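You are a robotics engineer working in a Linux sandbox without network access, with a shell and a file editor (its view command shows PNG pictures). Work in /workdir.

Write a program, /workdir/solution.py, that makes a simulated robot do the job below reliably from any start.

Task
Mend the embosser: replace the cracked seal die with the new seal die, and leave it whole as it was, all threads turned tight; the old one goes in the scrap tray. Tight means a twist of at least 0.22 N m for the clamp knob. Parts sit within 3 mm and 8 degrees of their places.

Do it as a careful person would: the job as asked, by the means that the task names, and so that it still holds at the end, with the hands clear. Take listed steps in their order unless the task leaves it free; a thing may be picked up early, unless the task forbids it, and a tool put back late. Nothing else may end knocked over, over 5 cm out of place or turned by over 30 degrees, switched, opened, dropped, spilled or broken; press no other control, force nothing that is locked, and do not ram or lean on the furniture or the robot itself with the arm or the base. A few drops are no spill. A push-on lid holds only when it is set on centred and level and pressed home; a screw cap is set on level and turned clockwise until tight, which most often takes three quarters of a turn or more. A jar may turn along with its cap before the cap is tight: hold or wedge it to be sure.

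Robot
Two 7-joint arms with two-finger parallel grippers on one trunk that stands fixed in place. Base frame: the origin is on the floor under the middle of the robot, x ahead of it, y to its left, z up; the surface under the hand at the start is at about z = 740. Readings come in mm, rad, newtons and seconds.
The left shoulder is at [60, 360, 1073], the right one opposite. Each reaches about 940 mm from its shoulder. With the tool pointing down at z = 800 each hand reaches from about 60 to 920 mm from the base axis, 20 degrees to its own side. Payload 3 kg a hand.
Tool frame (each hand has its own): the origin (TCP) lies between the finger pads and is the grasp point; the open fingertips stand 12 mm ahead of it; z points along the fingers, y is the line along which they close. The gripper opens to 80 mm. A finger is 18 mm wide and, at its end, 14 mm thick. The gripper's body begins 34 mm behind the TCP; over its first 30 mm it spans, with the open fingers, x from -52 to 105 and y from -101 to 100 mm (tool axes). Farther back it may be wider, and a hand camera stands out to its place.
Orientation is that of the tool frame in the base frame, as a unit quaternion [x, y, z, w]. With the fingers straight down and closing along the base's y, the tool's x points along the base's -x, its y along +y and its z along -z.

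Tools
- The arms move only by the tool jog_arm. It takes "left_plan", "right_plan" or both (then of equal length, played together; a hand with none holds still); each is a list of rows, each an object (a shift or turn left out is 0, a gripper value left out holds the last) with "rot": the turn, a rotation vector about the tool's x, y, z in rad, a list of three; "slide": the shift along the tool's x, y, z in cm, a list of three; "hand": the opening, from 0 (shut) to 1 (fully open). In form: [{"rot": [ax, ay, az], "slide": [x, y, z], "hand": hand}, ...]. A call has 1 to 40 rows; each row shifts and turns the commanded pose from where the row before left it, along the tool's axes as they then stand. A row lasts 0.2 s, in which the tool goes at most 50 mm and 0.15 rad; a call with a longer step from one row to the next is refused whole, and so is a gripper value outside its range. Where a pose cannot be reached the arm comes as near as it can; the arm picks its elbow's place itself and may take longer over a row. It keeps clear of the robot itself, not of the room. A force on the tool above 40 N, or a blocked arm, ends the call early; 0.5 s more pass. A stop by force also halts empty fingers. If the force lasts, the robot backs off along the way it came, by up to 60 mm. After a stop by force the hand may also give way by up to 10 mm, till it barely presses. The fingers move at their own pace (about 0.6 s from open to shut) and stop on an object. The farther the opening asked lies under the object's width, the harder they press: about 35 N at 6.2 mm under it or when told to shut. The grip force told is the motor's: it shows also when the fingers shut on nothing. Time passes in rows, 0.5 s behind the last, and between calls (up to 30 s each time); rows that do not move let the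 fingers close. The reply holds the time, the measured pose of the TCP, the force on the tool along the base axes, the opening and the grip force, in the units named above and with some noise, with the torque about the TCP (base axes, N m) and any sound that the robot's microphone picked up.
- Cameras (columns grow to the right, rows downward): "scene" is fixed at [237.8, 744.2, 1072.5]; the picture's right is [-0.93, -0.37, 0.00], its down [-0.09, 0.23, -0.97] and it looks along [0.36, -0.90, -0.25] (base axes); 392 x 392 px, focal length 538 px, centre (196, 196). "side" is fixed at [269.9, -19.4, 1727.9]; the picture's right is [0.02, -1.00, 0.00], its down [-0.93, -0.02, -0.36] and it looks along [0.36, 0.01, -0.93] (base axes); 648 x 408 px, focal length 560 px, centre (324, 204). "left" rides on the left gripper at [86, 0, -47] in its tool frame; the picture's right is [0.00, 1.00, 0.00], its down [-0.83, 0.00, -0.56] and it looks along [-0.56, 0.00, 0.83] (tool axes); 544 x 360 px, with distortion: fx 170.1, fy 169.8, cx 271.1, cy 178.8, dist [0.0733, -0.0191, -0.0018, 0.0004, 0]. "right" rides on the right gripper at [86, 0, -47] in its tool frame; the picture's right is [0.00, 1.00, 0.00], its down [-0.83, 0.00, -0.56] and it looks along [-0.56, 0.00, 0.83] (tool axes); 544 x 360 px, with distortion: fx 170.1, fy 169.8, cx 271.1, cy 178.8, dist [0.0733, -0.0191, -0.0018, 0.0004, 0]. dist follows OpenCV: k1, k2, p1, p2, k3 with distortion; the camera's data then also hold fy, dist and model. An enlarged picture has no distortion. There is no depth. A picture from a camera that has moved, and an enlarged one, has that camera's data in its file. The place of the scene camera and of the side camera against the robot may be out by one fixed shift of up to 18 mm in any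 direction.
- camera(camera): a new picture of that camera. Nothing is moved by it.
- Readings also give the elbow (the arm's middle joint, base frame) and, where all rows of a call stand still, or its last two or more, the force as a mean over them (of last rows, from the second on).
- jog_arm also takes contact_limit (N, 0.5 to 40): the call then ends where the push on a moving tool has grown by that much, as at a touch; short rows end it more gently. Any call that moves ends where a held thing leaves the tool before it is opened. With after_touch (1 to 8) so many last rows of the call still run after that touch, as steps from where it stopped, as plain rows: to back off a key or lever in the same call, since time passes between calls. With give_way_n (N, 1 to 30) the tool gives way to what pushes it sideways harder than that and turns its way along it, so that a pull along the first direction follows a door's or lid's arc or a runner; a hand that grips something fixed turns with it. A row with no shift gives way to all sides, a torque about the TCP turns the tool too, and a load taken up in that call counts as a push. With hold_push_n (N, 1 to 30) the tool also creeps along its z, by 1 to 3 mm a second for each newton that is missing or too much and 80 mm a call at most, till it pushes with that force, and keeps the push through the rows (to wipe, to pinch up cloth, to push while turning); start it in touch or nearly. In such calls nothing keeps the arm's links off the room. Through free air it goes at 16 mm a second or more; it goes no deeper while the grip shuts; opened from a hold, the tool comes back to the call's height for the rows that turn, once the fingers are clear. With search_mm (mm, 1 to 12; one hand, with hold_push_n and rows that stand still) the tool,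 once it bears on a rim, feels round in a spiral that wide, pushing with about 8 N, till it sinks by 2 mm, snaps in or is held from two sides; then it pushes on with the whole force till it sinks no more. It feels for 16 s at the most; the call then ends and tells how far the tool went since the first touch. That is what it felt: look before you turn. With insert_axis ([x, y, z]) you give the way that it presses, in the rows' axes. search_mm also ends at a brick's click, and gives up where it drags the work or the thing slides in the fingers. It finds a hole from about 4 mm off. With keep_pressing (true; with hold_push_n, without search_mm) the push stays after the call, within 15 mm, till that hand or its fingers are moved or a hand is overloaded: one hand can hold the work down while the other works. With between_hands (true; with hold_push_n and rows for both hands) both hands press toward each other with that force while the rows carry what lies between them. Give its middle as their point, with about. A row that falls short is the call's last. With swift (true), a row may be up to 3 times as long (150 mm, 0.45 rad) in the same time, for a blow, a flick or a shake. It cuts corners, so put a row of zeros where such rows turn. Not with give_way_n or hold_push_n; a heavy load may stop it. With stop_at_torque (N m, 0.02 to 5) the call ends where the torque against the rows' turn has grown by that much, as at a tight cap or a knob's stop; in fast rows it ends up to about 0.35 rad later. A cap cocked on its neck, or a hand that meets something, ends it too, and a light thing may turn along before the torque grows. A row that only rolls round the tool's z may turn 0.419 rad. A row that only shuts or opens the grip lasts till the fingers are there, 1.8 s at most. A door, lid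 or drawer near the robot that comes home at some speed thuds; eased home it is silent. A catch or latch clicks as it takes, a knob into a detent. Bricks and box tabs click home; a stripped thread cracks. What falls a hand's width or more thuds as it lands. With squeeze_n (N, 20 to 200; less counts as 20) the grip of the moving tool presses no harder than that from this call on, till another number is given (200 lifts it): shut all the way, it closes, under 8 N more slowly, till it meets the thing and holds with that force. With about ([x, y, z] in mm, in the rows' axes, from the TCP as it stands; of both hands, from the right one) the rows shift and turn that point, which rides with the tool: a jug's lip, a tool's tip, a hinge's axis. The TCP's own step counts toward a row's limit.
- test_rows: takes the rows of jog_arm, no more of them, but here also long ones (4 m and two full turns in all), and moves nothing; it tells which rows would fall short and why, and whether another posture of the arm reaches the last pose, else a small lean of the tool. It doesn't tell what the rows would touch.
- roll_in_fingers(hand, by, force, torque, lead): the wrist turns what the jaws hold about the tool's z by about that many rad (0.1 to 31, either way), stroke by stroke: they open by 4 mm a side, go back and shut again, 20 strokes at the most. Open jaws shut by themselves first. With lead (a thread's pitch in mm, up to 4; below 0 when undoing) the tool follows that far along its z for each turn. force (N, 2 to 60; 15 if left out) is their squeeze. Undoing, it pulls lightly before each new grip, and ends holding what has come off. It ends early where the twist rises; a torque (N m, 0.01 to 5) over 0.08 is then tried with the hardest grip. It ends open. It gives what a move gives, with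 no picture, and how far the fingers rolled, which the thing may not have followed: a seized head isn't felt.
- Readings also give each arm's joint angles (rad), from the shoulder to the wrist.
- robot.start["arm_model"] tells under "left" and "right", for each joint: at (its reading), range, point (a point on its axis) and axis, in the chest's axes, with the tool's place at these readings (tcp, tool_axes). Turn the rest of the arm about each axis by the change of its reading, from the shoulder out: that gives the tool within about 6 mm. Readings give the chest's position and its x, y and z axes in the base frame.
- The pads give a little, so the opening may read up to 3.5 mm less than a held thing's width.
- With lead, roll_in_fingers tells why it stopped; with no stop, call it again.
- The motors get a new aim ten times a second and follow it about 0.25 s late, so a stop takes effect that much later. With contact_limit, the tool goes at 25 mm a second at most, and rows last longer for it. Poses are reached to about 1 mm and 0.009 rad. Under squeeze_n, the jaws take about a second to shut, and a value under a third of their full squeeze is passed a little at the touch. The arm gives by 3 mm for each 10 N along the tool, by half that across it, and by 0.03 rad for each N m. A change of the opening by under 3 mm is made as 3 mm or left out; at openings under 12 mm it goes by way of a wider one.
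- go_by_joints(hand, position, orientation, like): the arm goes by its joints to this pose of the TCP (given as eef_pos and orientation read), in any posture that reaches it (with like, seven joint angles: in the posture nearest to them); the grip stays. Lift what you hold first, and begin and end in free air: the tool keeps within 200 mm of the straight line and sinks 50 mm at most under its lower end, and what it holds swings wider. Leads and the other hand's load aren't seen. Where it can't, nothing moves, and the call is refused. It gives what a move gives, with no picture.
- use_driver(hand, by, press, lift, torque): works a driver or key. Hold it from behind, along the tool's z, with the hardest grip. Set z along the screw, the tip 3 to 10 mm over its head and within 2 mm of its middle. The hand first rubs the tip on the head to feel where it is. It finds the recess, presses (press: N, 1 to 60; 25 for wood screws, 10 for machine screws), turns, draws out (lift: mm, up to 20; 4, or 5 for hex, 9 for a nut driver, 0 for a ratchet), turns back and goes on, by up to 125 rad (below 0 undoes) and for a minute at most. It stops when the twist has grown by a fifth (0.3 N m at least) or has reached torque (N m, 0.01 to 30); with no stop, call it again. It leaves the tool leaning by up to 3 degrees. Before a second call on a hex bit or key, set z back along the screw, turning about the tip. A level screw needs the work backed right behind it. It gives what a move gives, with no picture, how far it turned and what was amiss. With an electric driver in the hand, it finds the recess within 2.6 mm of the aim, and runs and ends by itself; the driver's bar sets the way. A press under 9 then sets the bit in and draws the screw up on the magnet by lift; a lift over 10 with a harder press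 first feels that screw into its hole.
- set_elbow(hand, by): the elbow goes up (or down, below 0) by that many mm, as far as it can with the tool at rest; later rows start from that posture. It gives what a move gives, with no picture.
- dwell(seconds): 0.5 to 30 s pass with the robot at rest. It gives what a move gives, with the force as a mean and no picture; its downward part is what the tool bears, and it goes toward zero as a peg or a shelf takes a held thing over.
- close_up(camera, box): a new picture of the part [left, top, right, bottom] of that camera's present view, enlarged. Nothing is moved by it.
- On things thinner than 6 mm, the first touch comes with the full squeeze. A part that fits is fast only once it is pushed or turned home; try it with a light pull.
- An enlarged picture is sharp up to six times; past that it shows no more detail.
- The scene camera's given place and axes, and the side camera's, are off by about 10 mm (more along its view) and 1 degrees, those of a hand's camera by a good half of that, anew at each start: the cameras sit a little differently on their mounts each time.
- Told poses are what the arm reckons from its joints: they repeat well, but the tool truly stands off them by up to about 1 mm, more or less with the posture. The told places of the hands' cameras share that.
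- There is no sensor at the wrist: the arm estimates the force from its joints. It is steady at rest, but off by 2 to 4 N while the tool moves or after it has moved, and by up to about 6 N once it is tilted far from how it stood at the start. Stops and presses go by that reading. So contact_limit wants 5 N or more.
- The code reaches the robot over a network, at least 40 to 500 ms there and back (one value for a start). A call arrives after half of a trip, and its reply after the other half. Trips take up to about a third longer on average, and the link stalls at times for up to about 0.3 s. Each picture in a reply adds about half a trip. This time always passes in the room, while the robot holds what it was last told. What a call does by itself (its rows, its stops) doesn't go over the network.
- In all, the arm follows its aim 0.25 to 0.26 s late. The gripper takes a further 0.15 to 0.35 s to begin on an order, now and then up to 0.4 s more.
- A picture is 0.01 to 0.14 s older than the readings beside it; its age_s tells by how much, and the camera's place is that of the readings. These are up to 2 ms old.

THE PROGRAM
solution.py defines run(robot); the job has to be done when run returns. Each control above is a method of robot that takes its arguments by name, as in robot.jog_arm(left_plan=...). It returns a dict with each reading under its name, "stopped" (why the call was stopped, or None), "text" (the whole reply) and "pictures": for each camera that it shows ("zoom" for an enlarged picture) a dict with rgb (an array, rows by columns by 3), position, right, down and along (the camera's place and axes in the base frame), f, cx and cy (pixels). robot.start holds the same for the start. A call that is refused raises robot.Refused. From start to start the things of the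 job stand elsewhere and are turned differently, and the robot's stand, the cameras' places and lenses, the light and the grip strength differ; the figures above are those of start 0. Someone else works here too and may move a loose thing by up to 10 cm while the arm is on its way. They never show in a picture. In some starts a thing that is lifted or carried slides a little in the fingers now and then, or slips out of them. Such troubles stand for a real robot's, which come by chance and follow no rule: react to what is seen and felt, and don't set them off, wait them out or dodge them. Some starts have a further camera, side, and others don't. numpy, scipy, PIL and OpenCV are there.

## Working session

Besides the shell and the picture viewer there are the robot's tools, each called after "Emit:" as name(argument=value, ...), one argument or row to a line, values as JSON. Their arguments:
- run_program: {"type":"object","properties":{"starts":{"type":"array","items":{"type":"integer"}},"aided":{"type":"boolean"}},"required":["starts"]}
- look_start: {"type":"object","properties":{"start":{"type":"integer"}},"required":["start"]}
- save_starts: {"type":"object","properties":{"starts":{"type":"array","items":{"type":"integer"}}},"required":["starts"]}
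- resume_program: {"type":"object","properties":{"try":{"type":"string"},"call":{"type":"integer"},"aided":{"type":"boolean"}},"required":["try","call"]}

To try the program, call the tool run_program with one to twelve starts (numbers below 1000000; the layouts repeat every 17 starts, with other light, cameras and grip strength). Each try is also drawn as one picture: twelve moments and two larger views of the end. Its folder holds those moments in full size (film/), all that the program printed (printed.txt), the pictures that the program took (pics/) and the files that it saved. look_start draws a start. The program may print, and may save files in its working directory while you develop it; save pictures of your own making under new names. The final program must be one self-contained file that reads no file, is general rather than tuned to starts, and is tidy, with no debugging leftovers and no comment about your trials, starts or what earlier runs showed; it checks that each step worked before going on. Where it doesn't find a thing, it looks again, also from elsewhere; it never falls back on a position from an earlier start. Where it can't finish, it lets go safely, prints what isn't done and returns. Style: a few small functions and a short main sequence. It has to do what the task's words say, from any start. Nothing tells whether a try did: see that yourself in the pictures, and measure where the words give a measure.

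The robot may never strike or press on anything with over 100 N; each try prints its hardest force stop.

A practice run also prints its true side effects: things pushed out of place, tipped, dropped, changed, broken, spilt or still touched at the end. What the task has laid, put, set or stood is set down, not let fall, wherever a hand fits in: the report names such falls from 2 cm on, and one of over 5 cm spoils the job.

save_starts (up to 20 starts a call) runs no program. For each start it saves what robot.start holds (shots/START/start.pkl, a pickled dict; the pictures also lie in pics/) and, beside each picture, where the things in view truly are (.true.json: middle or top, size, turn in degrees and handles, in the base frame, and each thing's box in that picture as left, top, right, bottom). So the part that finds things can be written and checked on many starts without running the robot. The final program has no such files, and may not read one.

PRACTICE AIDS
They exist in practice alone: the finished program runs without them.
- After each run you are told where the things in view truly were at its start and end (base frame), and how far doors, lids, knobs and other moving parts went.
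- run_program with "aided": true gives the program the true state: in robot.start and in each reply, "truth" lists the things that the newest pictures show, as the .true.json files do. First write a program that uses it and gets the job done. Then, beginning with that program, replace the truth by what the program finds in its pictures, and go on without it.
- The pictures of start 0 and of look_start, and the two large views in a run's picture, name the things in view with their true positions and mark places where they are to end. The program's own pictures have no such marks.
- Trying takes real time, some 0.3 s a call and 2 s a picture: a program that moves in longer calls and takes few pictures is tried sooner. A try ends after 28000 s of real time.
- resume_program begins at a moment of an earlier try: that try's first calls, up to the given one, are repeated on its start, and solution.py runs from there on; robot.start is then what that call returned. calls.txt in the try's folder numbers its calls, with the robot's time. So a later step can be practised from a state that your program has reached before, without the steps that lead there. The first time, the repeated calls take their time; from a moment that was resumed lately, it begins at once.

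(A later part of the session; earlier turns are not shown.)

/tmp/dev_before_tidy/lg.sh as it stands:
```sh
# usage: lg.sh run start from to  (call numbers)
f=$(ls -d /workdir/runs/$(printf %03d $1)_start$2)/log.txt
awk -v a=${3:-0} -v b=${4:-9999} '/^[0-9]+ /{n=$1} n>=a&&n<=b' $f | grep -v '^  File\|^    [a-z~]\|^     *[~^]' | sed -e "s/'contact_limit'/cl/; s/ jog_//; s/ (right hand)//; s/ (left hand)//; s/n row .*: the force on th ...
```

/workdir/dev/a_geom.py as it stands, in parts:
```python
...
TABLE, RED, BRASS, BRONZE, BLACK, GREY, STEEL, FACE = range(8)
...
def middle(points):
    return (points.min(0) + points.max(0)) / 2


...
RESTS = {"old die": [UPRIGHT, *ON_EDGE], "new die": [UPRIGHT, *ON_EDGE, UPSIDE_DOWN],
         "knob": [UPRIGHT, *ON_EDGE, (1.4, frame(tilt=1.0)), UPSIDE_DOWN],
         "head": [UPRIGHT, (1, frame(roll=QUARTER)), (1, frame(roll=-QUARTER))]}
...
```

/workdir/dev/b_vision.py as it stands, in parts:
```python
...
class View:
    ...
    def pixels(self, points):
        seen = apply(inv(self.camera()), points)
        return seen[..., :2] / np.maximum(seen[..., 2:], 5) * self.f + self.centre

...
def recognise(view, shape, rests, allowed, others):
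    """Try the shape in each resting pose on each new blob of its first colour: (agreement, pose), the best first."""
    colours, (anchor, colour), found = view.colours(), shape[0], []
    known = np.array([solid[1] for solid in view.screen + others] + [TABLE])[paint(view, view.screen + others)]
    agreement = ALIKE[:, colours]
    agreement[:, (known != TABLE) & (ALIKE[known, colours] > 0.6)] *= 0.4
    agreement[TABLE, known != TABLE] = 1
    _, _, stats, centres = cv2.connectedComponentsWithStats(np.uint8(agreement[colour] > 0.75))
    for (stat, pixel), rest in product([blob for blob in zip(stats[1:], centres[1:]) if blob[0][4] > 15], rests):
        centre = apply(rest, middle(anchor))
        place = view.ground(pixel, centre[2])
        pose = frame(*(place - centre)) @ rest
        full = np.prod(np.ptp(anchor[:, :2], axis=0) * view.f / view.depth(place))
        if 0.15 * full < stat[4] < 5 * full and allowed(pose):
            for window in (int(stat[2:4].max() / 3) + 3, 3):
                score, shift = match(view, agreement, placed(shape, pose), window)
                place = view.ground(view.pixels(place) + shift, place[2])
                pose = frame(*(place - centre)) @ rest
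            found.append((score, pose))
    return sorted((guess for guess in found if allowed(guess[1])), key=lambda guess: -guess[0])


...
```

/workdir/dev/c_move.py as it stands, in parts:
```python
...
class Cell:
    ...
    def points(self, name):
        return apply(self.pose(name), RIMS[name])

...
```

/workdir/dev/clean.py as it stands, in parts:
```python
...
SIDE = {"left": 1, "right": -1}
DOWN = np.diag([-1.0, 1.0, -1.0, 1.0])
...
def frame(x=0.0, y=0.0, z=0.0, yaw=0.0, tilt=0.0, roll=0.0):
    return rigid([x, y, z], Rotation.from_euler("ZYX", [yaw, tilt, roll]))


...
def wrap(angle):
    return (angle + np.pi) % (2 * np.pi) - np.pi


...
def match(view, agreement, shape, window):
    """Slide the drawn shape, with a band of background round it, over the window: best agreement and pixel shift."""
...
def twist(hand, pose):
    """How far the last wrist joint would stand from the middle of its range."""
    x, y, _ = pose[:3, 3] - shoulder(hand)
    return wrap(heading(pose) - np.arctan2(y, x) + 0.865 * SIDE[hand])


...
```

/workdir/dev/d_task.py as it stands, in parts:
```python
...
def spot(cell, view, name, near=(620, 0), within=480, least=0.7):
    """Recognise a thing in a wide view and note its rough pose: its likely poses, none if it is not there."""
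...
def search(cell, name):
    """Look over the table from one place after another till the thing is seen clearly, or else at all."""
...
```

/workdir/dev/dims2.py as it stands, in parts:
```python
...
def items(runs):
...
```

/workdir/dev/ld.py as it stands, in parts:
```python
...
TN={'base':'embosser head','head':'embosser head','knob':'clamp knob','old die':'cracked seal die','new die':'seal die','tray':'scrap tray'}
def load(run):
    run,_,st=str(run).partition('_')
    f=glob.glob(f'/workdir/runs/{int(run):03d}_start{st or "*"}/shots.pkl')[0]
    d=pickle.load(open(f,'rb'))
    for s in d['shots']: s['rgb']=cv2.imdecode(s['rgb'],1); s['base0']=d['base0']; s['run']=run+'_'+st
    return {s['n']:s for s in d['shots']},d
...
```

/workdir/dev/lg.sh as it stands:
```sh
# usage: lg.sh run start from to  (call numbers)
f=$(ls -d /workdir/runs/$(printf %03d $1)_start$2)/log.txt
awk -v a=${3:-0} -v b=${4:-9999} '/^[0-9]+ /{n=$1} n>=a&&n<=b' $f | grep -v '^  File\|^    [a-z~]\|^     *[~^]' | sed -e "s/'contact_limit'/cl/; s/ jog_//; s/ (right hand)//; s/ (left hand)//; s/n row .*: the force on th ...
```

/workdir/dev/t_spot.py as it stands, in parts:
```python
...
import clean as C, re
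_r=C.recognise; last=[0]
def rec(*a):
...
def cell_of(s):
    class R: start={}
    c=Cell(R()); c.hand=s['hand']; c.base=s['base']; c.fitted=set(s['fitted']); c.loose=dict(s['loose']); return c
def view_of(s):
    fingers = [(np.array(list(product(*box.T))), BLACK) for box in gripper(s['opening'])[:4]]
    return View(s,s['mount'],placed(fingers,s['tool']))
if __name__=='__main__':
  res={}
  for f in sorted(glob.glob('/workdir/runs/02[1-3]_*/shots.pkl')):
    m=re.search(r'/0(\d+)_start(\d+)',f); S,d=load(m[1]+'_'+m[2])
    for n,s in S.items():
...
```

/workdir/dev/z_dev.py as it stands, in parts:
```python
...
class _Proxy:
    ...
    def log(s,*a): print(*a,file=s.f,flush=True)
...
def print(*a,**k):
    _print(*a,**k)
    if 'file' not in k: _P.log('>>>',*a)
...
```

```bash
cd /workdir && bash dev/lg.sh 35 45 12 110 300 | grep -v "close_up\|camera"
```

```text
 spot new die 0 [0.81 0] 0.0s
 spot tray 0 [0] 0.0s
 calibrate right [] base at [ 730.6 -100.5 740. ] ypr [-0.3 -0. 0. ] ERR [ 0.6 -0.5 0. ] -0.3 [-2.9 -0.4 -2.8] [ 0.35 -0.3 0.55] 1.6s
 route knob table -> table right grip w35 grasp yaw -0 lean 0 goal [590. 20. 740.] yaw -0 lean 0 0.1s
13 t22 r 1 [768.9 -108.7 899.5] yaw 166 F [0.2 1.0 -2.0] Mz -0.01 op 46.1 0.2 q -0.1 1.0 0.7 -2.3 
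14 t27 r 18 [770.3 -99.9 883.3] yaw 22 F [-0.3 0.6 -1.3] Mz 0.03 op 46.1 0.1 q 0.2 0.9 0.3 0.1 
15 t28 r 1 [771.0 -100.8 871.0] yaw 22 F [-2.3 0.8 1.1] Mz 0.0 op 46.1 0.1 q 0.2 0.9 0.3 0.1 
16 t30 r 8 {cl: 7} [770.9 -101.7 849.3] yaw 22 F [-0.6 2.3 0.8] Mz 0.08 op 46.1 0.1 q 0.2 1.0 0.3 0.1 
17 roll t101 r {'by': -31 'lead': -1.25 'force': 30} [770.5 -100.9 852.8] yaw -127 F [-0.5 1.3 -2.9] Mz -0.02 op 54.2 0.0 q -0.1 1.0 0.6 -3.4 ['fingers rolled: -16.232' 'strokes: 6']
18 roll t166 r {'by': -31 'lead': -1.25 'force': 30} [771.1 -100.7 856.4] yaw -136 F [-0.3 -0.8 -1.5] Mz -0.15 op 53.8 0.1 q -0.1 1.0 0.6 -3.3 ['fingers rolled: -12.392' 'strokes: 5']
19 roll t213 r {'by': -31 'lead': -1.25 'force': 30} [770.6 -101.5 863.4] yaw -136 F [-1.3 1.2 -3.2] Mz -0.06 op 34.7 25.3 q -0.0 1.0 0.6 -3.3 it has come off its thread and is still held ['fingers rolled: -9.425' 'strokes: 4']
20 t214 r 1 [770.6 -101.5 863.2] yaw -136 F [-1.3 1.2 -3.1] Mz -0.06 op 34.6 41.0 q -0.0 1.0 0.6 -3.3 
21 t216 r 4 [770.6 -101.2 883.4] yaw -136 F [0.2 0.4 -2.3] Mz -0.07 op 24.8 0.0 q -0.0 1.0 0.6 -3.3 stopped in row 4: the held thing left the tool 
>>> Trying again: the knob slipped out of the fingers
22 t218 r 1 [770.6 -101.2 883.4] yaw -136 F [0.1 0.4 -2.3] Mz -0.07 op 46.1 0.1 q -0.0 1.0 0.6 -3.3 
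23 t219 r 1 [770.5 -101.0 899.7] yaw -136 F [0.3 0.9 -1.4] Mz -0.02 op 46.1 0.1 q -0.1 1.0 0.6 -3.3 
24 t221 r 4 [745.7 -108.4 1003.4] yaw -166 F [0.3 0.8 -1.9] Mz -0.02 op 46.1 0.2 q -0.1 0.7 0.6 -2.8 
 spot knob 6 [0.92] knob at [ 749.9 -102.2 779.3] ypr [ 75. -90. 0.] MID [ 745.8 -114.3 779.3] lean 90 TRUE [770.0 -100.0 849.0] yaw -70.0 tilt 0 (n25) 6.5s
26 t229 r 2 [720.2 -119.9 946.6] yaw -166 F [1.8 1.5 -0.6] Mz 0.08 op 46.1 0.0 q -0.1 0.7 0.6 -2.8 
 spot knob 35 [0.93] knob at [ 768. -101.4 855.8] ypr [180. 0. 180.] MID [ 768. -101.4 843.9] lean 180 TRUE [770.0 -100.0 849.0] yaw -70.0 tilt 0 (n27) 3.1s
28 t234 r 2 [743.4 -107.8 1006.1] yaw -166 F [1.2 -0.2 -2.1] Mz 0.14 op 46.1 0.0 q -0.1 0.7 0.6 -2.8 
 spot knob 21 [0.91] knob at [ 750.2 -103.4 779.3] ypr [ 75. -90. 0.] MID [ 746.1 -115.5 779.3] lean 90 TRUE [770.0 -100.0 849.0] yaw -70.0 tilt 0 (n29) 5.6s
30 t242 r 2 [720.7 -121.3 946.3] yaw -166 F [2.1 1.3 -1.6] Mz 0.09 op 46.1 0.0 q -0.1 0.7 0.6 -2.8 
 spot knob 35 [0.93] knob at [ 768.1 -101.1 855.8] ypr [180. 0. 180.] MID [ 768.1 -101.1 843.9] lean 180 TRUE [770.0 -100.0 849.0] yaw -70.0 tilt 0 (n31) 3.0s
>>> Trying again: the knob could not be measured
32 t247 r 1 [720.7 -121.2 946.1] yaw -166 F [2.1 1.1 -2.1] Mz 0.09 op 46.1 0.1 q -0.1 0.7 0.6 -2.8 
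33 t248 r 2 [742.8 -108.0 1005.7] yaw -166 F [0.1 0.1 -0.2] Mz -0.03 op 46.1 0.0 q -0.1 0.7 0.6 -2.8 
 spot knob 8 [0.92] knob at [ 750.6 -102.2 779.3] ypr [ 75. -90. 0.] MID [ 746.5 -114.3 779.3] lean 90 TRUE [770.0 -100.0 849.0] yaw -70.0 tilt 0 (n34) 6.6s
35 t257 r 2 [720.6 -119.7 947.1] yaw -166 F [0.0 0.5 1.3] Mz 0.06 op 46.1 0.0 q -0.1 0.7 0.6 -2.8 
 spot knob 35 [0.94] knob at [ 768.3 -101.7 855.8] ypr [180. 0. 180.] MID [ 768.3 -101.7 843.9] lean 180 TRUE [770.0 -100.0 849.0] yaw -70.0 tilt 0 (n36) 3.1s
37 t262 r 2 [744.5 -108.2 1005.6] yaw -166 F [0.0 1.2 -0.2] Mz -0.03 op 46.1 0.0 q -0.1 0.7 0.6 -2.8 
 spot knob 17 [0.91] knob at [ 751.5 -102.3 779.3] ypr [ 75. -90. 0.] MID [ 747.4 -114.4 779.3] lean 90 TRUE [770.0 -100.0 849.0] yaw -70.0 tilt 0 (n38) 7.5s
39 t272 r 2 [721.5 -120.1 946.7] yaw -166 F [0.4 2.3 0.3] Mz 0.04 op 46.1 0.0 q -0.1 0.7 0.6 -2.8 
 spot knob 35 [0.94] knob at [ 768.2 -101.7 855.8] ypr [180. 0. 180.] MID [ 768.2 -101.7 843.9] lean 180 TRUE [770.0 -100.0 849.0] yaw -70.0 tilt 0 (n40) 3.2s
>>> Trying again: the knob could not be measured
41 t277 r 1 [721.7 -120.5 946.8] yaw -166 F [0.6 2.2 0.2] Mz 0.01 op 46.1 0.1 q -0.1 0.7 0.6 -2.8 
42 t278 r 2 [743.5 -109.3 1004.6] yaw -166 F [-0.9 0.8 -0.5] Mz -0.07 op 46.1 0.0 q -0.1 0.7 0.6 -2.8 
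 spot knob 14 [0.91] knob at [ 750.8 -102.8 779.3] ypr [ 75. -90. 0.] MID [ 746.7 -114.9 779.3] lean 90 TRUE [770.0 -100.0 849.0] yaw -70.0 tilt 0 (n43) 8.8s
44 t289 r 2 [691.1 -127.4 947.0] yaw -166 F [0.9 0.9 0.0] Mz 0.07 op 46.1 0.1 q -0.2 0.6 0.6 -2.8 
 spot knob 35 [0.92] knob at [ 771.2 -101.4 855.8] ypr [180. 0. 180.] MID [ 771.2 -101.4 843.9] lean 180 TRUE [770.0 -100.0 849.0] yaw -70.0 tilt 0 (n45) 6.0s
46 t297 r 3 [746.8 -108.7 1005.5] yaw -166 F [-1.6 0.9 -1.5] Mz 0.1 op 46.1 0.1 q -0.1 0.7 0.6 -2.8 
 spot knob 9 [0.91] knob at [ 749. -102.4 779.3] ypr [ 75. -90. 0.] MID [ 744.9 -114.5 779.3] lean 90 TRUE [770.0 -100.0 849.0] yaw -70.0 tilt 0 (n47) 7.9s
48 t307 r 2 [719.4 -119.5 946.9] yaw -166 F [0.4 -0.9 0.8] Mz -0.1 op 46.1 0.0 q -0.1 0.7 0.6 -2.8 
 spot knob 35 [0.94] knob at [ 768. -101.6 855.8] ypr [180. 0. 180.] MID [ 768. -101.6 843.9] lean 180 TRUE [770.0 -100.0 849.0] yaw -70.0 tilt 0 (n49) 3.1s
>>> Trying again: the knob could not be measured
50 t312 r 1 [719.7 -119.7 946.9] yaw -166 F [0.3 -0.6 0.4] Mz -0.09 op 46.1 0.0 q -0.1 0.7 0.6 -2.8 
51 t314 r 3 [742.9 -108.0 1045.2] yaw -166 F [0.3 0.4 -1.7] Mz 0.0 op 46.1 0.2 q -0.1 0.7 0.6 -2.8 
 spot knob 35 [0.86] knob at [ 767.9 -102. 855.8] ypr [180. 0. 180.] MID [ 767.9 -102. 843.9] lean 180 TRUE [770.0 -100.0 849.0] yaw -70.0 tilt 0 (n52) 6.0s
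53 t322 r 3 [771.4 -101.1 945.5] yaw -170 F [0.7 -1.9 -0.6] Mz -0.03 op 46.1 0.0 q 0.0 0.9 0.6 -2.8 
55 t326 r 16 [756.5 -133.7 943.0] yaw 70 F [-0.7 -0.2 -0.1] Mz 0.03 op 46.1 0.1 q 0.2 0.7 0.2 -0.8 
57 t332 r 16 [747.8 -75.3 943.2] yaw -53 F [0.8 -1.1 -1.6] Mz -0.01 op 46.1 0.1 q 0.5 0.8 -0.1 1.3 
 examine True [0.85 0.85 0.85 0.85 0.85 0.85 0.85 0.84 'of 35'] knob at [ 770.4 -100.8 837.2] ypr [-2.6 -0.2 0.4] ERR [ 0.4 -0.8 0.2] -0.1 2.5s
 route knob table -> table right grip w35 grasp yaw -0 lean 0 goal [ 560. -130. 740.] yaw -0 lean 0 0.1s
 route knob table -> table right grip w35 grasp yaw 45 lean 0 goal [620. 50. 740.] yaw 45 lean 0 0.1s
59 t336 r 1 [747.9 -75.3 943.2] yaw -53 F [0.8 -1.2 -1.5] Mz 0.01 op 46.1 0.1 q 0.5 0.8 -0.1 1.3 
60 t339 r 12 [770.2 -101.9 892.4] yaw 43 F [-0.1 -0.6 -1.7] Mz 0.06 op 46.1 0.1 q 0.2 0.9 0.1 -0.3 
 measure True [0.96] knob at [ 770.6 -100.5 837.2] ypr [-2.3 -0.2 0.4] ERR [ 0.6 -0.5 0.2] 0.2 0.1s
62 t341 r 1 [769.9 -99.8 878.6] yaw 43 F [0.6 -0.5 0.8] Mz 0.06 op 46.1 0.0 q 0.3 0.9 0.1 -0.3 
63 t344 r 8 {cl: 7} [770.8 -100.7 856.1] yaw 42 F [-0.8 0.7 -0.9] Mz -0.01 op 46.1 0.0 q 0.3 0.9 0.1 -0.3 
64 roll t357 r {'by': -31 'lead': -1.25 'force': 30} [770.8 -99.2 856.0] yaw 59 F [0.2 0.7 -1.4] Mz 0.08 op 53.6 0.3 q 0.2 0.9 0.2 -0.6 it turns too hard or the strokes slip at about 1.27 N m ['fingers rolled: -0.244' 'strokes: 2']
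65 roll t432 r {'by': -31 'lead': -1.25 'force': 30} [770.9 -100.7 865.8] yaw -134 F [0.3 0.7 -1.4] Mz -0.02 op 57.8 0.1 q -0.1 1.0 0.6 -3.3 ['fingers rolled: -13.456' 'strokes: 7']
66 roll t455 r {'by': -31 'lead': -1.25 'force': 30} [770.5 -100.5 865.6] yaw 50 F [-0.9 1.1 1.4] Mz 0.08 op 53.3 0.1 q 0.3 0.9 0.1 -0.5 it turns too hard or the strokes slip at about 1.17 N m ['fingers rolled: -0.105' 'strokes: 2']
67 roll t496 r {'by': -31 'lead': -1.25 'force': 30} [770.1 -100.4 872.2] yaw 107 F [-0.8 0.8 -2.6] Mz -0.07 op 37.1 27.7 q 0.1 0.9 0.3 -1.4 it has come off its thread and is still held ['fingers rolled: -4.171' 'strokes: 5']
68 t497 r 1 [770.1 -100.4 872.1] yaw 107 F [-0.9 0.7 -2.6] Mz -0.07 op 37.1 41.2 q 0.1 0.9 0.3 -1.4 
69 t499 r 4 [770.1 -100.3 891.5] yaw 107 F [0.5 0.7 -2.4] Mz 0.1 op 37.1 41.5 q 0.1 0.9 0.3 -1.4 
 route knob table -> table right grip w35 grasp yaw 45 lean 0 goal [530. -10. 740.] yaw 135 lean 0 0.1s
70 t500 r 1 [770.4 -100.2 900.4] yaw 107 F [0.3 0.3 -1.1] Mz -0.02 op 37.1 41.2 q 0.1 0.9 0.3 -1.4 
71 t503 r 11 [529.6 -11.0 899.9] yaw 180 F [0.0 1.1 -3.2] Mz 0.04 op 37.1 40.7 q 0.0 0.4 0.7 -2.2 
72 t505 r 5 [529.9 -9.5 778.8] yaw 180 F [0.0 -0.7 -1.3] Mz 0.04 op 37.1 41.2 q 0.1 0.7 0.5 -2.1 
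 load [0.72 0.93 0.15 0.9 0.75] EXPECT knob at [529.9 -9.4 759.9] ypr [134.9 -0.2 -0.2] ERR [-0.1 0.6 9.9] 20.4 
 FIT knob at [531.8 -9.2 749.8] ypr [ 1.191e+02 1.000e-01 -3.000e-01] ERR [ 1.8 0.8 -0.2] 4.6
74 t507 r 2 [529.5 -11.0 775.5] yaw -165 F [-0.5 -1.0 -0.5] Mz 0.16 op 37.1 41.2 q 0.1 0.7 0.5 -2.3 
75 t509 r 3 {cl: 6} [527.8 -10.4 768.9] yaw -164 F [-0.1 -1.2 1.7] Mz 0.08 op 37.1 40.8 q 0.1 0.7 0.5 -2.4 
76 t510 r 1 [527.7 -10.5 768.0] yaw -164 F [0.1 -1.1 0.0] Mz 0.01 op 46.1 0.1 q 0.1 0.7 0.5 -2.4 
77 t512 r 5 [527.2 -11.0 828.1] yaw -164 F [-0.5 0.9 -0.6] Mz 0.12 op 46.1 0.1 q 0.0 0.6 0.6 -2.4 
 measure True [0.9] knob at [528.9 -10. 740. ] ypr [129.3 -0. 0. ] ERR [ 0.9 -0. 0. ] -0.2 0.0s
 route head table -> table right grip w28 grasp yaw 180 lean 0 goal [531. 140. 740.] yaw -0 lean 0 0.1s
 route head table -> table right grip w28 grasp yaw 180 lean 0 goal [531. 140. 740.] yaw -0 lean 0 0.1s
79 t514 r 1 [527.4 -10.9 828.1] yaw -164 F [-0.5 0.9 -0.4] Mz 0.11 op 39.1 0.0 q 0.0 0.6 0.6 -2.4 
80 t516 r 2 [527.2 -10.2 889.7] yaw -164 F [-0.2 -0.1 -0.9] Mz -0.03 op 39.1 0.1 q -0.1 0.5 0.7 -2.5 
81 t518 r 6 [737.2 -100.3 890.6] yaw 180 F [-0.2 -0.1 -0.7] Mz 0.01 op 39.1 0.1 q -0.0 0.8 0.5 -2.5 
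82 t519 r 1 [736.2 -100.4 882.6] yaw 180 F [0.6 0.2 0.9] Mz 0.04 op 39.1 0.1 q -0.0 0.8 0.5 -2.5 
83 t520 r 3 [736.8 -100.4 843.9] yaw 180 F [-1.1 -0.9 1.5] Mz 0.02 op 39.1 0.0 q -0.0 0.9 0.5 -2.5 
84 t523 r 8 {cl: 7} [736.8 -100.1 821.8] yaw 180 F [0.0 1.4 0.8] Mz 0.06 op 39.1 0.0 q -0.0 0.9 0.5 -2.5 
85 t524 r 1 [737.0 -100.2 822.0] yaw 179 F [0.6 1.7 0.7] Mz 0.06 op 28.1 41.8 q -0.0 0.9 0.5 -2.5 
86 t528 r 13 [737.3 -100.3 897.0] yaw 179 F [0.8 0.9 -5.4] Mz -0.14 op 28.1 42.0 q -0.0 0.8 0.5 -2.5 
 route head table -> table right grip w28 grasp yaw 180 lean 0 goal [531. 140. 740.] yaw -0 lean 0 0.1s
87 t529 r 1 [737.2 -100.1 900.2] yaw 180 F [0.6 0.4 -5.2] Mz -0.02 op 28.1 42.0 q -0.0 0.8 0.5 -2.5 
88 t533 r 13 [537.3 139.8 899.5] yaw 179 F [-0.7 -0.5 -6.5] Mz 0.01 op 28.1 41.8 q 0.3 0.7 0.6 -2.0 
89 t534 r 4 [538.6 140.6 802.1] yaw 179 F [-0.2 1.1 -5.4] Mz -0.03 op 28.1 42.1 q 0.4 0.9 0.5 -2.0 
 load [0.73 0.74 0.75 0.69 0.36] EXPECT head at [532.2 140.4 760.1] ypr [-0.3 0.1 0.1] ERR [1.2 0.4 1.1] 0.7 
 FIT head at [532.2 140.5 760.4] ypr [-1.5 -0.1 0.2] ERR [1.2 0.5 1.4] -0.5
91 t536 r 2 [537.0 140.0 786.8] yaw -179 F [-1.9 -1.1 -4.8] Mz -0.02 op 28.1 42.3 q 0.4 0.9 0.5 -2.0 
92 t538 r 2 {cl: 6} [537.5 140.2 782.6] yaw -179 F [-1.3 -1.3 -2.0] Mz 0.03 op 28.1 41.6 q 0.4 0.9 0.5 -2.0 
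93 t539 r 1 [537.5 140.0 781.7] yaw -179 F [-0.7 -0.3 1.3] Mz -0.11 op 39.1 0.1 q 0.4 0.9 0.5 -2.0 
94 t541 r 5 [537.5 139.9 841.7] yaw -179 F [-1.8 1.2 -1.2] Mz 0.03 op 39.1 0.1 q 0.3 0.8 0.6 -2.0 
 measure True [0.87] head at [531.3 139.9 740. ] ypr [-0. -0. 0.] ERR [ 1.3 -0.1 -0. ] -1.0 0.1s
 route old die tray -> tray left grip w41 grasp yaw -0 lean 0 goal [711. 189. 744.] yaw -30 lean 0 0.3s
96 t545 r 7 [537.7 139.8 970.0] yaw -179 F [0.5 -0.4 -1.6] Mz -0.03 op 39.1 0.0 q 0.3 0.6 0.7 -2.1 
97 t550 r 23 [559.8 -499.8 978.9] yaw -0 F [0.7 1.1 -1.7] Mz -0.06 op 39.1 0.1 q -0.4 0.0 0.1 -0.3 
98 t556 l 27 [682.7 -70.7 900.7] yaw 147 F [-0.7 -1.9 -1.7] Mz 0.05 op 79.9 0.0 q 0.3 0.9 0.4 -3.0 
101 t564 l 27 [685.7 -71.7 900.7] yaw 0 F [0.3 -0.8 0.0] Mz 0.03 op 79.9 0.0 q 0.8 0.9 -0.3 0.5 
103 t568 l 11 [688.6 -68.9 900.2] yaw -80 F [-0.5 0.8 -1.2] Mz 0.07 op 79.9 0.0 q 0.6 0.9 0.0 -0.8 
105 t571 l 4 [698.5 -38.9 899.3] yaw -106 F [-0.2 -1.3 -1.8] Mz 0.15 op 79.9 0.1 q 0.5 0.8 0.1 -1.3 
 spot new die 7 [0.87 0.95] new die at [749.8 47. 740. ] ypr [-60. 0. 0.] ERR [0.6 1.2 0. ] -15.0 0.1s
 spot tray 7 [0.94] tray at [725.3 180.4 740. ] ypr [0. 0. 0.] ERR [0.3 0.4 0. ] 0.0 0.1s
 calibrate left [] base at [730. -99.7 740. ] ypr [-0.1 -0. 0. ] ERR [0. 0.3 0. ] -0.1 [-5.5 6.7 1.3] [-0.54 -0.29 -0.34] 1.0s
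107 t574 l 5 [718.4 154.8 866.8] yaw -106 F [0.2 -2.6 -1.8] Mz 0.05 op 79.9 0.2 q 0.3 0.7 0.0 -1.5 
 spot tray 7 [0.83] tray at [724.2 172.2 740. ] ypr [0. 0. 0.] ERR [-0.8 -7.8 0. ] 0.0 0.3s
 measure True [0.99 0.99 0.99] tray at [725.1 180.6 740. ] ypr [-0.1 0. -0. ] ERR [0.1 0.6 0. ] -0.1 0.1s
 route old die tray -> tray left grip w41 grasp yaw -0 lean 0 goal [725. 181. 744.] yaw -30 lean 0 0.1s
110 t577 l 1 [718.6 155.3 866.5] yaw -106 F [-0.5 -1.5 -2.3] Mz 0.11 op 52.0 0.1 q 0.3 0.7 0.0 -1.5 
```

```bash
cd /workdir && cat > solution.py <<'EOF'
import numpy as np
def show(tag,r,h):
    t=[x for x in r.get('truth',[]) or [] if x['name']=='clamp knob']
    print(tag,r['time_s'],r[h+'_eef_pos'],r[h+'_contact_force'],r[h+'_moment'],r[h+'_opening'],round(r[h+'_joint angles'][6],2),r.get('fingers rolled'),r.get('strokes'),r['stopped'],[(x.get('centre'),x.get('yaw')) for x in t])
def run(robot):
    h='right'
    show('start',robot.start,h)
    r=robot.roll_in_fingers(hand=h,by=2.0,lead=1.25,force=15); show('cw',r,h)
    r=robot.jog_arm(right_plan=[{}]); show('look',r,h)
    for i in range(3):
        r=robot.roll_in_fingers(hand=h,by=-31,lead=-1.25,force=30); show('ccw',r,h)
        if 'come off' in (r['stopped'] or '') or r[h+'_opening']<25: break
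    if 'come off' in (r['stopped'] or ''):
        r=robot.jog_arm(right_plan=[{'hand':0}]); show('shut',r,h)
        r=robot.jog_arm(right_plan=[{'slide':[0,0,-0.5]}]*4); show('lift',r,h)
EOF
```

```text
(no output)
```

Emit:
resume_program(
  try="runs/035_start63",
  call=36,
  aided=true,
)

```text
start 63: the program ran to its end; ended at 278 s after 5 calls; force stops 0; side effects: em knob is still touched; picture: runs/036_start63/film.png
truly, at the start (base frame, mm): seal die middle [440.0, -73.0, 748.0], turned -60.0 degrees; embosser head middle [580.0, -150.0, 806.0], turned -90.0 degrees; clamp knob middle [620.0, -150.0, 842.0], turned -90.0 degrees; cracked seal die middle [542.0, -150.0, 768.0], turned -90.0 degrees; scrap tray top [575.0, 130.0, 744.0], turned -90.0 degrees; embosser plunger middle [540.0, -150.0, 815.0], slid to -0.0 (shut 0.0, open 4.0); scrap tray middle [575.0, 130.0, 754.0], turned -90.0 degrees
truly, at the end (base frame, mm): seal die middle [440.0, -73.0, 748.0], turned -60.0 degrees; embosser head middle [580.0, -150.0, 806.0], turned -90.0 degrees; clamp knob middle [619.0, -150.0, 875.0], turned 87.0 degrees; cracked seal die middle [542.0, -150.0, 768.0], turned -90.0 degrees; scrap tray top [575.0, 130.0, 744.0], turned -90.0 degrees; embosser plunger middle [540.0, -150.0, 815.0], slid to -0.0 (shut 0.0, open 4.0); leaflet middle [889.0, -42.0, 873.0], turned -69.0 degrees; scrap tray middle [575.0, 130.0, 754.0], turned -90.0 degrees
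truly, parts that move: embosser plunger slides from 0 (shut) to 4 (open) mm: -0 at the start, -0 to -0 on the way, -0 at the end
start 256.6 [620.0, -150.9, 855.4] [-0.6, -1.6, 1.0] [0.16, -0.08, 0.03] 46.4 -1.86 None None None [([620.0, -150.0, 849.0], -8.0)]
cw 264.9 [619.8, -150.1, 855.3] [-0.5, -0.7, 0.4] [0.12, -0.12, -0.11] 54.1 -0.1 2.007 2 None [([620.0, -150.0, 849.0], -123.0)]
look 265.9 [619.8, -150.1, 855.3] [-0.4, -0.6, 0.3] [0.11, -0.11, -0.11] 54.1 -0.1 None None None [([620.0, -150.0, 849.0], -123.0)]
ccw 275.6 [620.0, -149.5, 861.4] [-1.5, 0.7, 0.9] [-0.1, -0.14, -0.13] 35.1 -3.41 -3.665 2 it has come off its thread and is still held [([620.0, -150.0, 855.0], 87.0)]
shut 276.6 [620.0, -149.5, 861.4] [-1.4, 0.8, 0.8] [-0.11, -0.13, -0.12] 35.1 -3.41 None None None [([620.0, -150.0, 855.0], 87.0)]
lift 278.2 [619.4, -149.9, 881.3] [-1.8, -1.1, 0.5] [0.18, -0.23, -0.13] 35.1 -3.44 None None None [([620.0, -150.0, 875.0], 87.0)]
```

Emit:
resume_program(
  try="runs/035_start45",
  call=63,
  aided=true,
)

```text
start 45: the program ran to its end; ended at 368 s after 5 calls; force stops 0; side effects: em knob is still touched; picture: runs/037_start45/film.png
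truly, at the start (base frame, mm): seal die middle [751.0, 44.0, 748.0], turned -135.0 degrees; embosser head middle [730.0, -100.0, 806.0], turned -90.0 degrees; clamp knob middle [770.0, -100.0, 842.0], turned -90.0 degrees; cracked seal die middle [692.0, -100.0, 768.0], turned -90.0 degrees; scrap tray top [725.0, 180.0, 744.0], turned -90.0 degrees; embosser plunger middle [690.0, -100.0, 815.0], slid to -0.0 (shut 0.0, open 4.0); scrap tray middle [725.0, 180.0, 754.0], turned -90.0 degrees
truly, at the end (base frame, mm): seal die middle [751.0, 44.0, 748.0], turned -135.0 degrees; embosser head middle [730.0, -100.0, 806.0], turned -90.0 degrees; clamp knob middle [770.0, -100.0, 875.0], turned 116.0 degrees; cracked seal die middle [692.0, -100.0, 768.0], turned -90.0 degrees; scrap tray top [725.0, 180.0, 744.0], turned -90.0 degrees; embosser plunger middle [690.0, -100.0, 815.0], slid to -0.0 (shut 0.0, open 4.0); leaflet middle [1065.0, -48.0, 873.0], turned -98.0 degrees; scrap tray middle [725.0, 180.0, 754.0], turned -90.0 degrees
truly, parts that move: embosser plunger slides from 0 (shut) to 4 (open) mm: -0 at the start, -0 to -0 on the way, -0 at the end
start 343.5 [770.8, -100.7, 856.0] [-0.8, 0.7, -0.9] [-0.15, -0.06, -0.01] 46.1 -0.33 None None None [([770.0, -100.0, 849.0], -70.0)]
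cw 352.2 [770.4, -100.9, 855.6] [-1.2, -0.8, -1.7] [-0.04, -0.16, 0.07] 54.2 1.51 2.007 2 None [([770.0, -100.0, 849.0], 175.0)]
look 353.3 [770.4, -100.9, 855.5] [-1.3, -0.8, -1.6] [-0.04, -0.16, 0.07] 54.2 1.51 None None None [([770.0, -100.0, 849.0], 175.0)]
ccw 364.5 [770.4, -101.1, 861.4] [0.0, 0.0, -1.4] [-0.1, 0.03, 0.0] 35.1 -3.36 -5.236 2 it has come off its thread and is still held [([770.0, -100.0, 855.0], 116.0)]
shut 365.6 [770.4, -101.1, 861.3] [0.0, 0.0, -1.4] [-0.09, 0.03, 0.0] 35.1 -3.36 None None None [([770.0, -100.0, 855.0], 116.0)]
lift 367.3 [770.2, -101.2, 882.1] [0.9, 1.1, -2.7] [-0.23, 0.07, -0.12] 35.1 -3.37 None None None [([770.0, -100.0, 875.0], 116.0)]
```

```bash
cd /workdir && cat > /tmp/tw.py <<'EOF'
import re,glob,sys
sys.path.insert(0,'/workdir/dev')
from clean import *
rows=[]
for f in sorted(glob.glob('/workdir/runs/0[23]*/log.txt')):
    for l in open(f):
        m=re.match(r'(\d+) (\w+) t\d+ ([lr]) .*?\[([-\d.]+), ([-\d.]+), ([-\d.]+)\] yaw (-?\d+) F .* q ([-\d.]+) ([-\d.]+) ([-\d.]+) ([-\d.]+)',l)
        if not m: continue
        h='left' if m[3]=='l' else 'right'
        p=frame(float(m[4]),float(m[5]),float(m[6]),np.radians(float(m[7])))@DOWN
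        w=SIDE[h]*(float(m[11])+np.pi/4)
        rows.append((abs(wrap(twist(h,p)-w)),round(w,2),round(twist(h,p),2),float(m[10]),f.split('/')[3],m[1],m[2]))
d=np.array([r[0] for r in rows]); print(len(d),np.percentile(d,[50,90,99,99.9,100]))
near=[r for r in rows if abs(r[1])>2.3]
print(len(near),np.percentile([r[0] for r in near],[50,90,99,100]))
for r in sorted(near,key=lambda r:-abs(r[1]+wrap(r[2]-r[1])))[:25]: print(r)
for r in sorted(rows)[-8:]: print(r)
EOF
python3 /tmp/tw.py
```

```text
13404 [0.15535262 0.36865658 0.81030087 1.70558783 1.9414946 ]
784 [0.23585205 0.45041474 1.02731004 1.12893612]
(np.float64(0.649214309408876), 2.81, np.float64(-2.82), 1.6, '035_start63', '113', 'jog_')
(np.float64(0.6485923183935149), 2.81, np.float64(-2.82), 1.6, '035_start63', '114', 'set_')
(np.float64(0.6484488612631196), 2.81, np.float64(-2.82), 1.6, '035_start63', '115', 'jog_')
(np.float64(0.6484488612631196), 2.81, np.float64(-2.82), 1.6, '035_start63', '116', 'set_')
(np.float64(0.6484488612631196), 2.81, np.float64(-2.82), 1.6, '035_start63', '117', 'jog_')
(np.float64(0.6484488612631196), 2.81, np.float64(-2.82), 1.6, '035_start63', '118', 'set_')
(np.float64(0.6484488612631196), 2.81, np.float64(-2.82), 1.6, '035_start63', '119', 'jog_')
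(np.float64(0.6484488612631196), 2.81, np.float64(-2.82), 1.6, '035_start63', '120', 'set_')
(np.float64(0.6484488612631196), 2.81, np.float64(-2.82), 1.6, '035_start63', '121', 'jog_')
(np.float64(0.6484488612631196), 2.81, np.float64(-2.82), 1.6, '035_start63', '122', 'set_')
(np.float64(0.6484488612631196), 2.81, np.float64(-2.82), 1.6, '035_start63', '123', 'jog_')
(np.float64(0.6484488612631196), 2.81, np.float64(-2.82), 1.6, '035_start63', '124', 'set_')
(np.float64(0.6484488612631196), 2.81, np.float64(-2.82), 1.6, '035_start63', '125', 'jog_')
(np.float64(0.6484488612631196), 2.81, np.float64(-2.82), 1.6, '035_start63', '126', 'set_')
(np.float64(0.6484488612631196), 2.81, np.float64(-2.82), 1.6, '035_start63', '127', 'jog_')
(np.float64(0.6484488612631196), 2.81, np.float64(-2.82), 1.6, '035_start63', '128', 'set_')
(np.float64(0.6484488612631196), 2.81, np.float64(-2.82), 1.6, '035_start63', '129', 'jog_')
(np.float64(0.6484488612631196), 2.81, np.float64(-2.82), 1.6, '035_start63', '130', 'set_')
(np.float64(0.6484488612631196), 2.81, np.float64(-2.82), 1.6, '035_start63', '131', 'jog_')
(np.float64(0.6484488612631196), 2.81, np.float64(-2.82), 1.6, '035_start63', '132', 'set_')
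(np.float64(0.6484488612631196), 2.81, np.float64(-2.82), 1.6, '035_start63', '133', 'jog_')
(np.float64(0.6484488612631196), 2.81, np.float64(-2.82), 1.6, '035_start63', '134', 'set_')
(np.float64(0.6484488612631196), 2.81, np.float64(-2.82), 1.6, '035_start63', '135', 'jog_')
(np.float64(0.6484488612631196), 2.81, np.float64(-2.82), 1.6, '035_start63', '136', 'set_')
(np.float64(0.6509514698708028), 2.81, np.float64(-2.82), 1.4, '035_start63', '137', 'jog_')
(np.float64(1.810442552825009), -0.61, np.float64(1.2), -0.7, '031_start7', '204', 'jog_')
(np.float64(1.8108224777245372), -0.61, np.float64(1.2), -0.7, '031_start7', '205', 'jog_')
(np.float64(1.8297977340426161), -0.61, np.float64(1.22), -0.7, '031_start7', '203', 'jog_')
(np.float64(1.8297977340426161), -0.61, np.float64(1.22), -0.6, '031_start7', '200', 'jog_')
(np.float64(1.8449386628666726), -0.61, np.float64(1.23), -0.6, '031_start7', '201', 'jog_')
(np.float64(1.8476295678220769), -1.61, np.float64(0.23), 0.5, '026_start1', '249', 'jog_')
(np.float64(1.941352072265607), -1.71, np.float64(0.23), 0.5, '026_start1', '250', 'jog_')
(np.float64(1.9414945968963888), -1.71, np.float64(0.23), 0.5, '026_start1', '251', 'jog_')
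```

```bash
cd /workdir && python3 dev/ld.py 35_45 25 27 52 && cp /tmp/m.png /tmp/m1.png && cat dev/t_exam.py | head -60
```

```text
import sys; sys.path.insert(0,'/workdir/dev')
from t_spot import *
def desc(name,p): return '%s lean %3.0f'%(np.round(middle(apply(p,RIMS[name])),1),np.degrees(lean(p)))
for run in sys.argv[1:]:
    S,_=load(run); ns=sorted(S)
    for i,n in enumerate(ns):
        s=S[n]
        if 'dist' not in s or not s.get('fallen') or 'calibrate' in s['stack']: continue
        name=sorted(s['fallen'])[0]; c=cell_of(s); c.fallen={name}; t0=time.time()
        g=spot(c,view_of(s),name,middle(c.points(name))[:2],400); T=s['truth'].get(TN[name],{})
        line='%s:%d %s spot %.2f %s n%d %.0fs TRUE %s tilt %s n%s'%(run,n,name,last[0],desc(name,c.loose[name]) if g else '',len(g),time.time()-t0,T.get('centre'),T.get('tilt'),T.get('n'))
        ex=[S[m] for m in ns[i+1:i+4] if 'examine' in S[m]['stack']]
        if g and len(ex)==3 and norm(middle(c.points(name))-middle(apply(ex[0]['loose'][name],RIMS[name])))<40:
            others=c.solids(without=name); it=iter(ex)
            def look(points,screen):
                v=view_of(next(it)); v.screen+=list(screen); return v
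            c.look=look; c.tool=lambda:s['tool']; C.visit=lambda *a:None
            _f=C.fit; fits=[]
            C.fit=lambda *a:(fits.append(_f(*a)),fits[-1])[1]
            ok=examine(c,name,g); C.fit=_f
            by={}
            for sc,p in fits:
                k=int(round(np.degrees(lean(p))/30)*30); v=(round(float(sc),2),round(float(hovering(apply(p,RIMS[name]),others)),1)); by[k]=max(by.get(k,(0,0)),v)
            line+='\n      examine %s %s %s'%(ok,desc(name,c.loose[name]),by)
        print(line,flush=True)
```

View /tmp/m1.png

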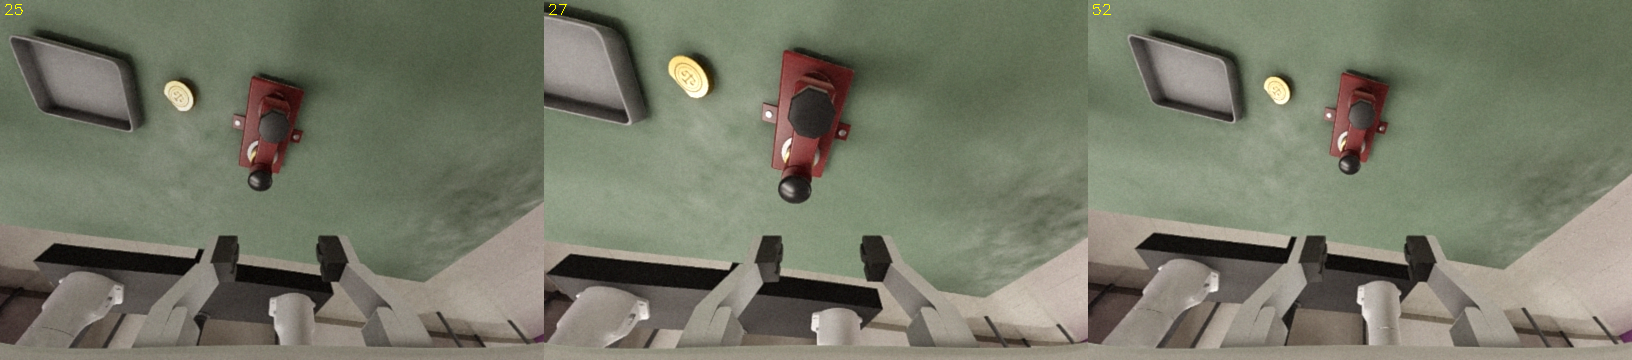

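```bash
cd /workdir && nproc && cat > dev/t_fall.py <<'EOF'
import sys; sys.path.insert(0,'/workdir/dev')
from t_spot import *
import inspect, multiprocessing as mp, warnings; warnings.simplefilter('ignore')
cv2.setNumThreads(1)
src=inspect.getsource(_r) if False else inspect.getsource(sys.modules['t_spot']._r)
VAR={'old':src}
a="    agreement[TABLE, known != TABLE] = 1\n"
if a in src:
    VAR['rim']=src.replace(a,"    agreement[TABLE, known != TABLE] = agreement[colour, known != TABLE] < 0.75\n")
FN={}
for k,v in VAR.items():
    g=dict(vars(C)); exec(v,g); FN[k]=g['recognise']
def job(run):
    S,d=load(run); out=[]
    for n,s in sorted(S.items()):
        if 'dist' not in s or not s.get('fallen') or 'calibrate' in s['stack']: continue
        name=sorted(s['fallen'])[0]; T=s['truth'].get(TN[name],{})
        if T.get('n')!=n: continue
        v=view_of(s); px=v.pixels(np.array(T['centre']))
        if (px<15).any() or (px>[530,225]).any(): continue
        if sum(o[2]==name for o in out)>=6: continue
        res=[]
        for k,f in FN.items():
            c=cell_of(s); c.fallen={name}; c.bare=d['bare'].copy(); sc=[0]
            def rec(*a):
                r=f(*a); sc[0]=r[0][0] if r else 0; return r
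            C.recognise=rec
            g=spot(c,v,name,middle(c.points(name))[:2],400)
            res.append((round(float(sc[0]),2),int(norm(middle(c.points(name))-T['centre'])) if g else -1))
        out.append((run,n,name,T['centre'],T.get('tilt'),res))
    return out
if __name__=='__main__':
    runs=['%d_%s'%(int(m[1]),m[2]) for m in (re.search(r'/0(\d+)_start(\d+)',f) for f in sorted(glob.glob('/workdir/runs/0[23]*/shots.pkl'))) if int(m[1])>=22]
    with mp.Pool(int(sys.argv[1]) if sys.argv[1:] else 4) as p: R=sum(p.map(job,runs,1),[])
    pickle.dump(R,open('/tmp/fall.pkl','wb'))
    for name in RESTS:
        X=[r for r in R if r[2]==name]; lim=35 if name=='head' else 25
        print(name,len(X),{k:(sum(0<=r[5][i][1]<=lim for r in X),sum(r[5][i][1]>lim for r in X),sum(r[5][i][1]<0 for r in X)) for i,k in enumerate(FN)})
        for r in X:
            if any(e<0 or e>lim for _,e in r[5]): print('   ',*r)
EOF
time OMP_NUM_THREADS=1 python3 dev/t_fall.py $(nproc)
```

```text
2
Still running in the background as job /tmp/bash_jobs.1000/22499f71ee8b (pid 2738).
```

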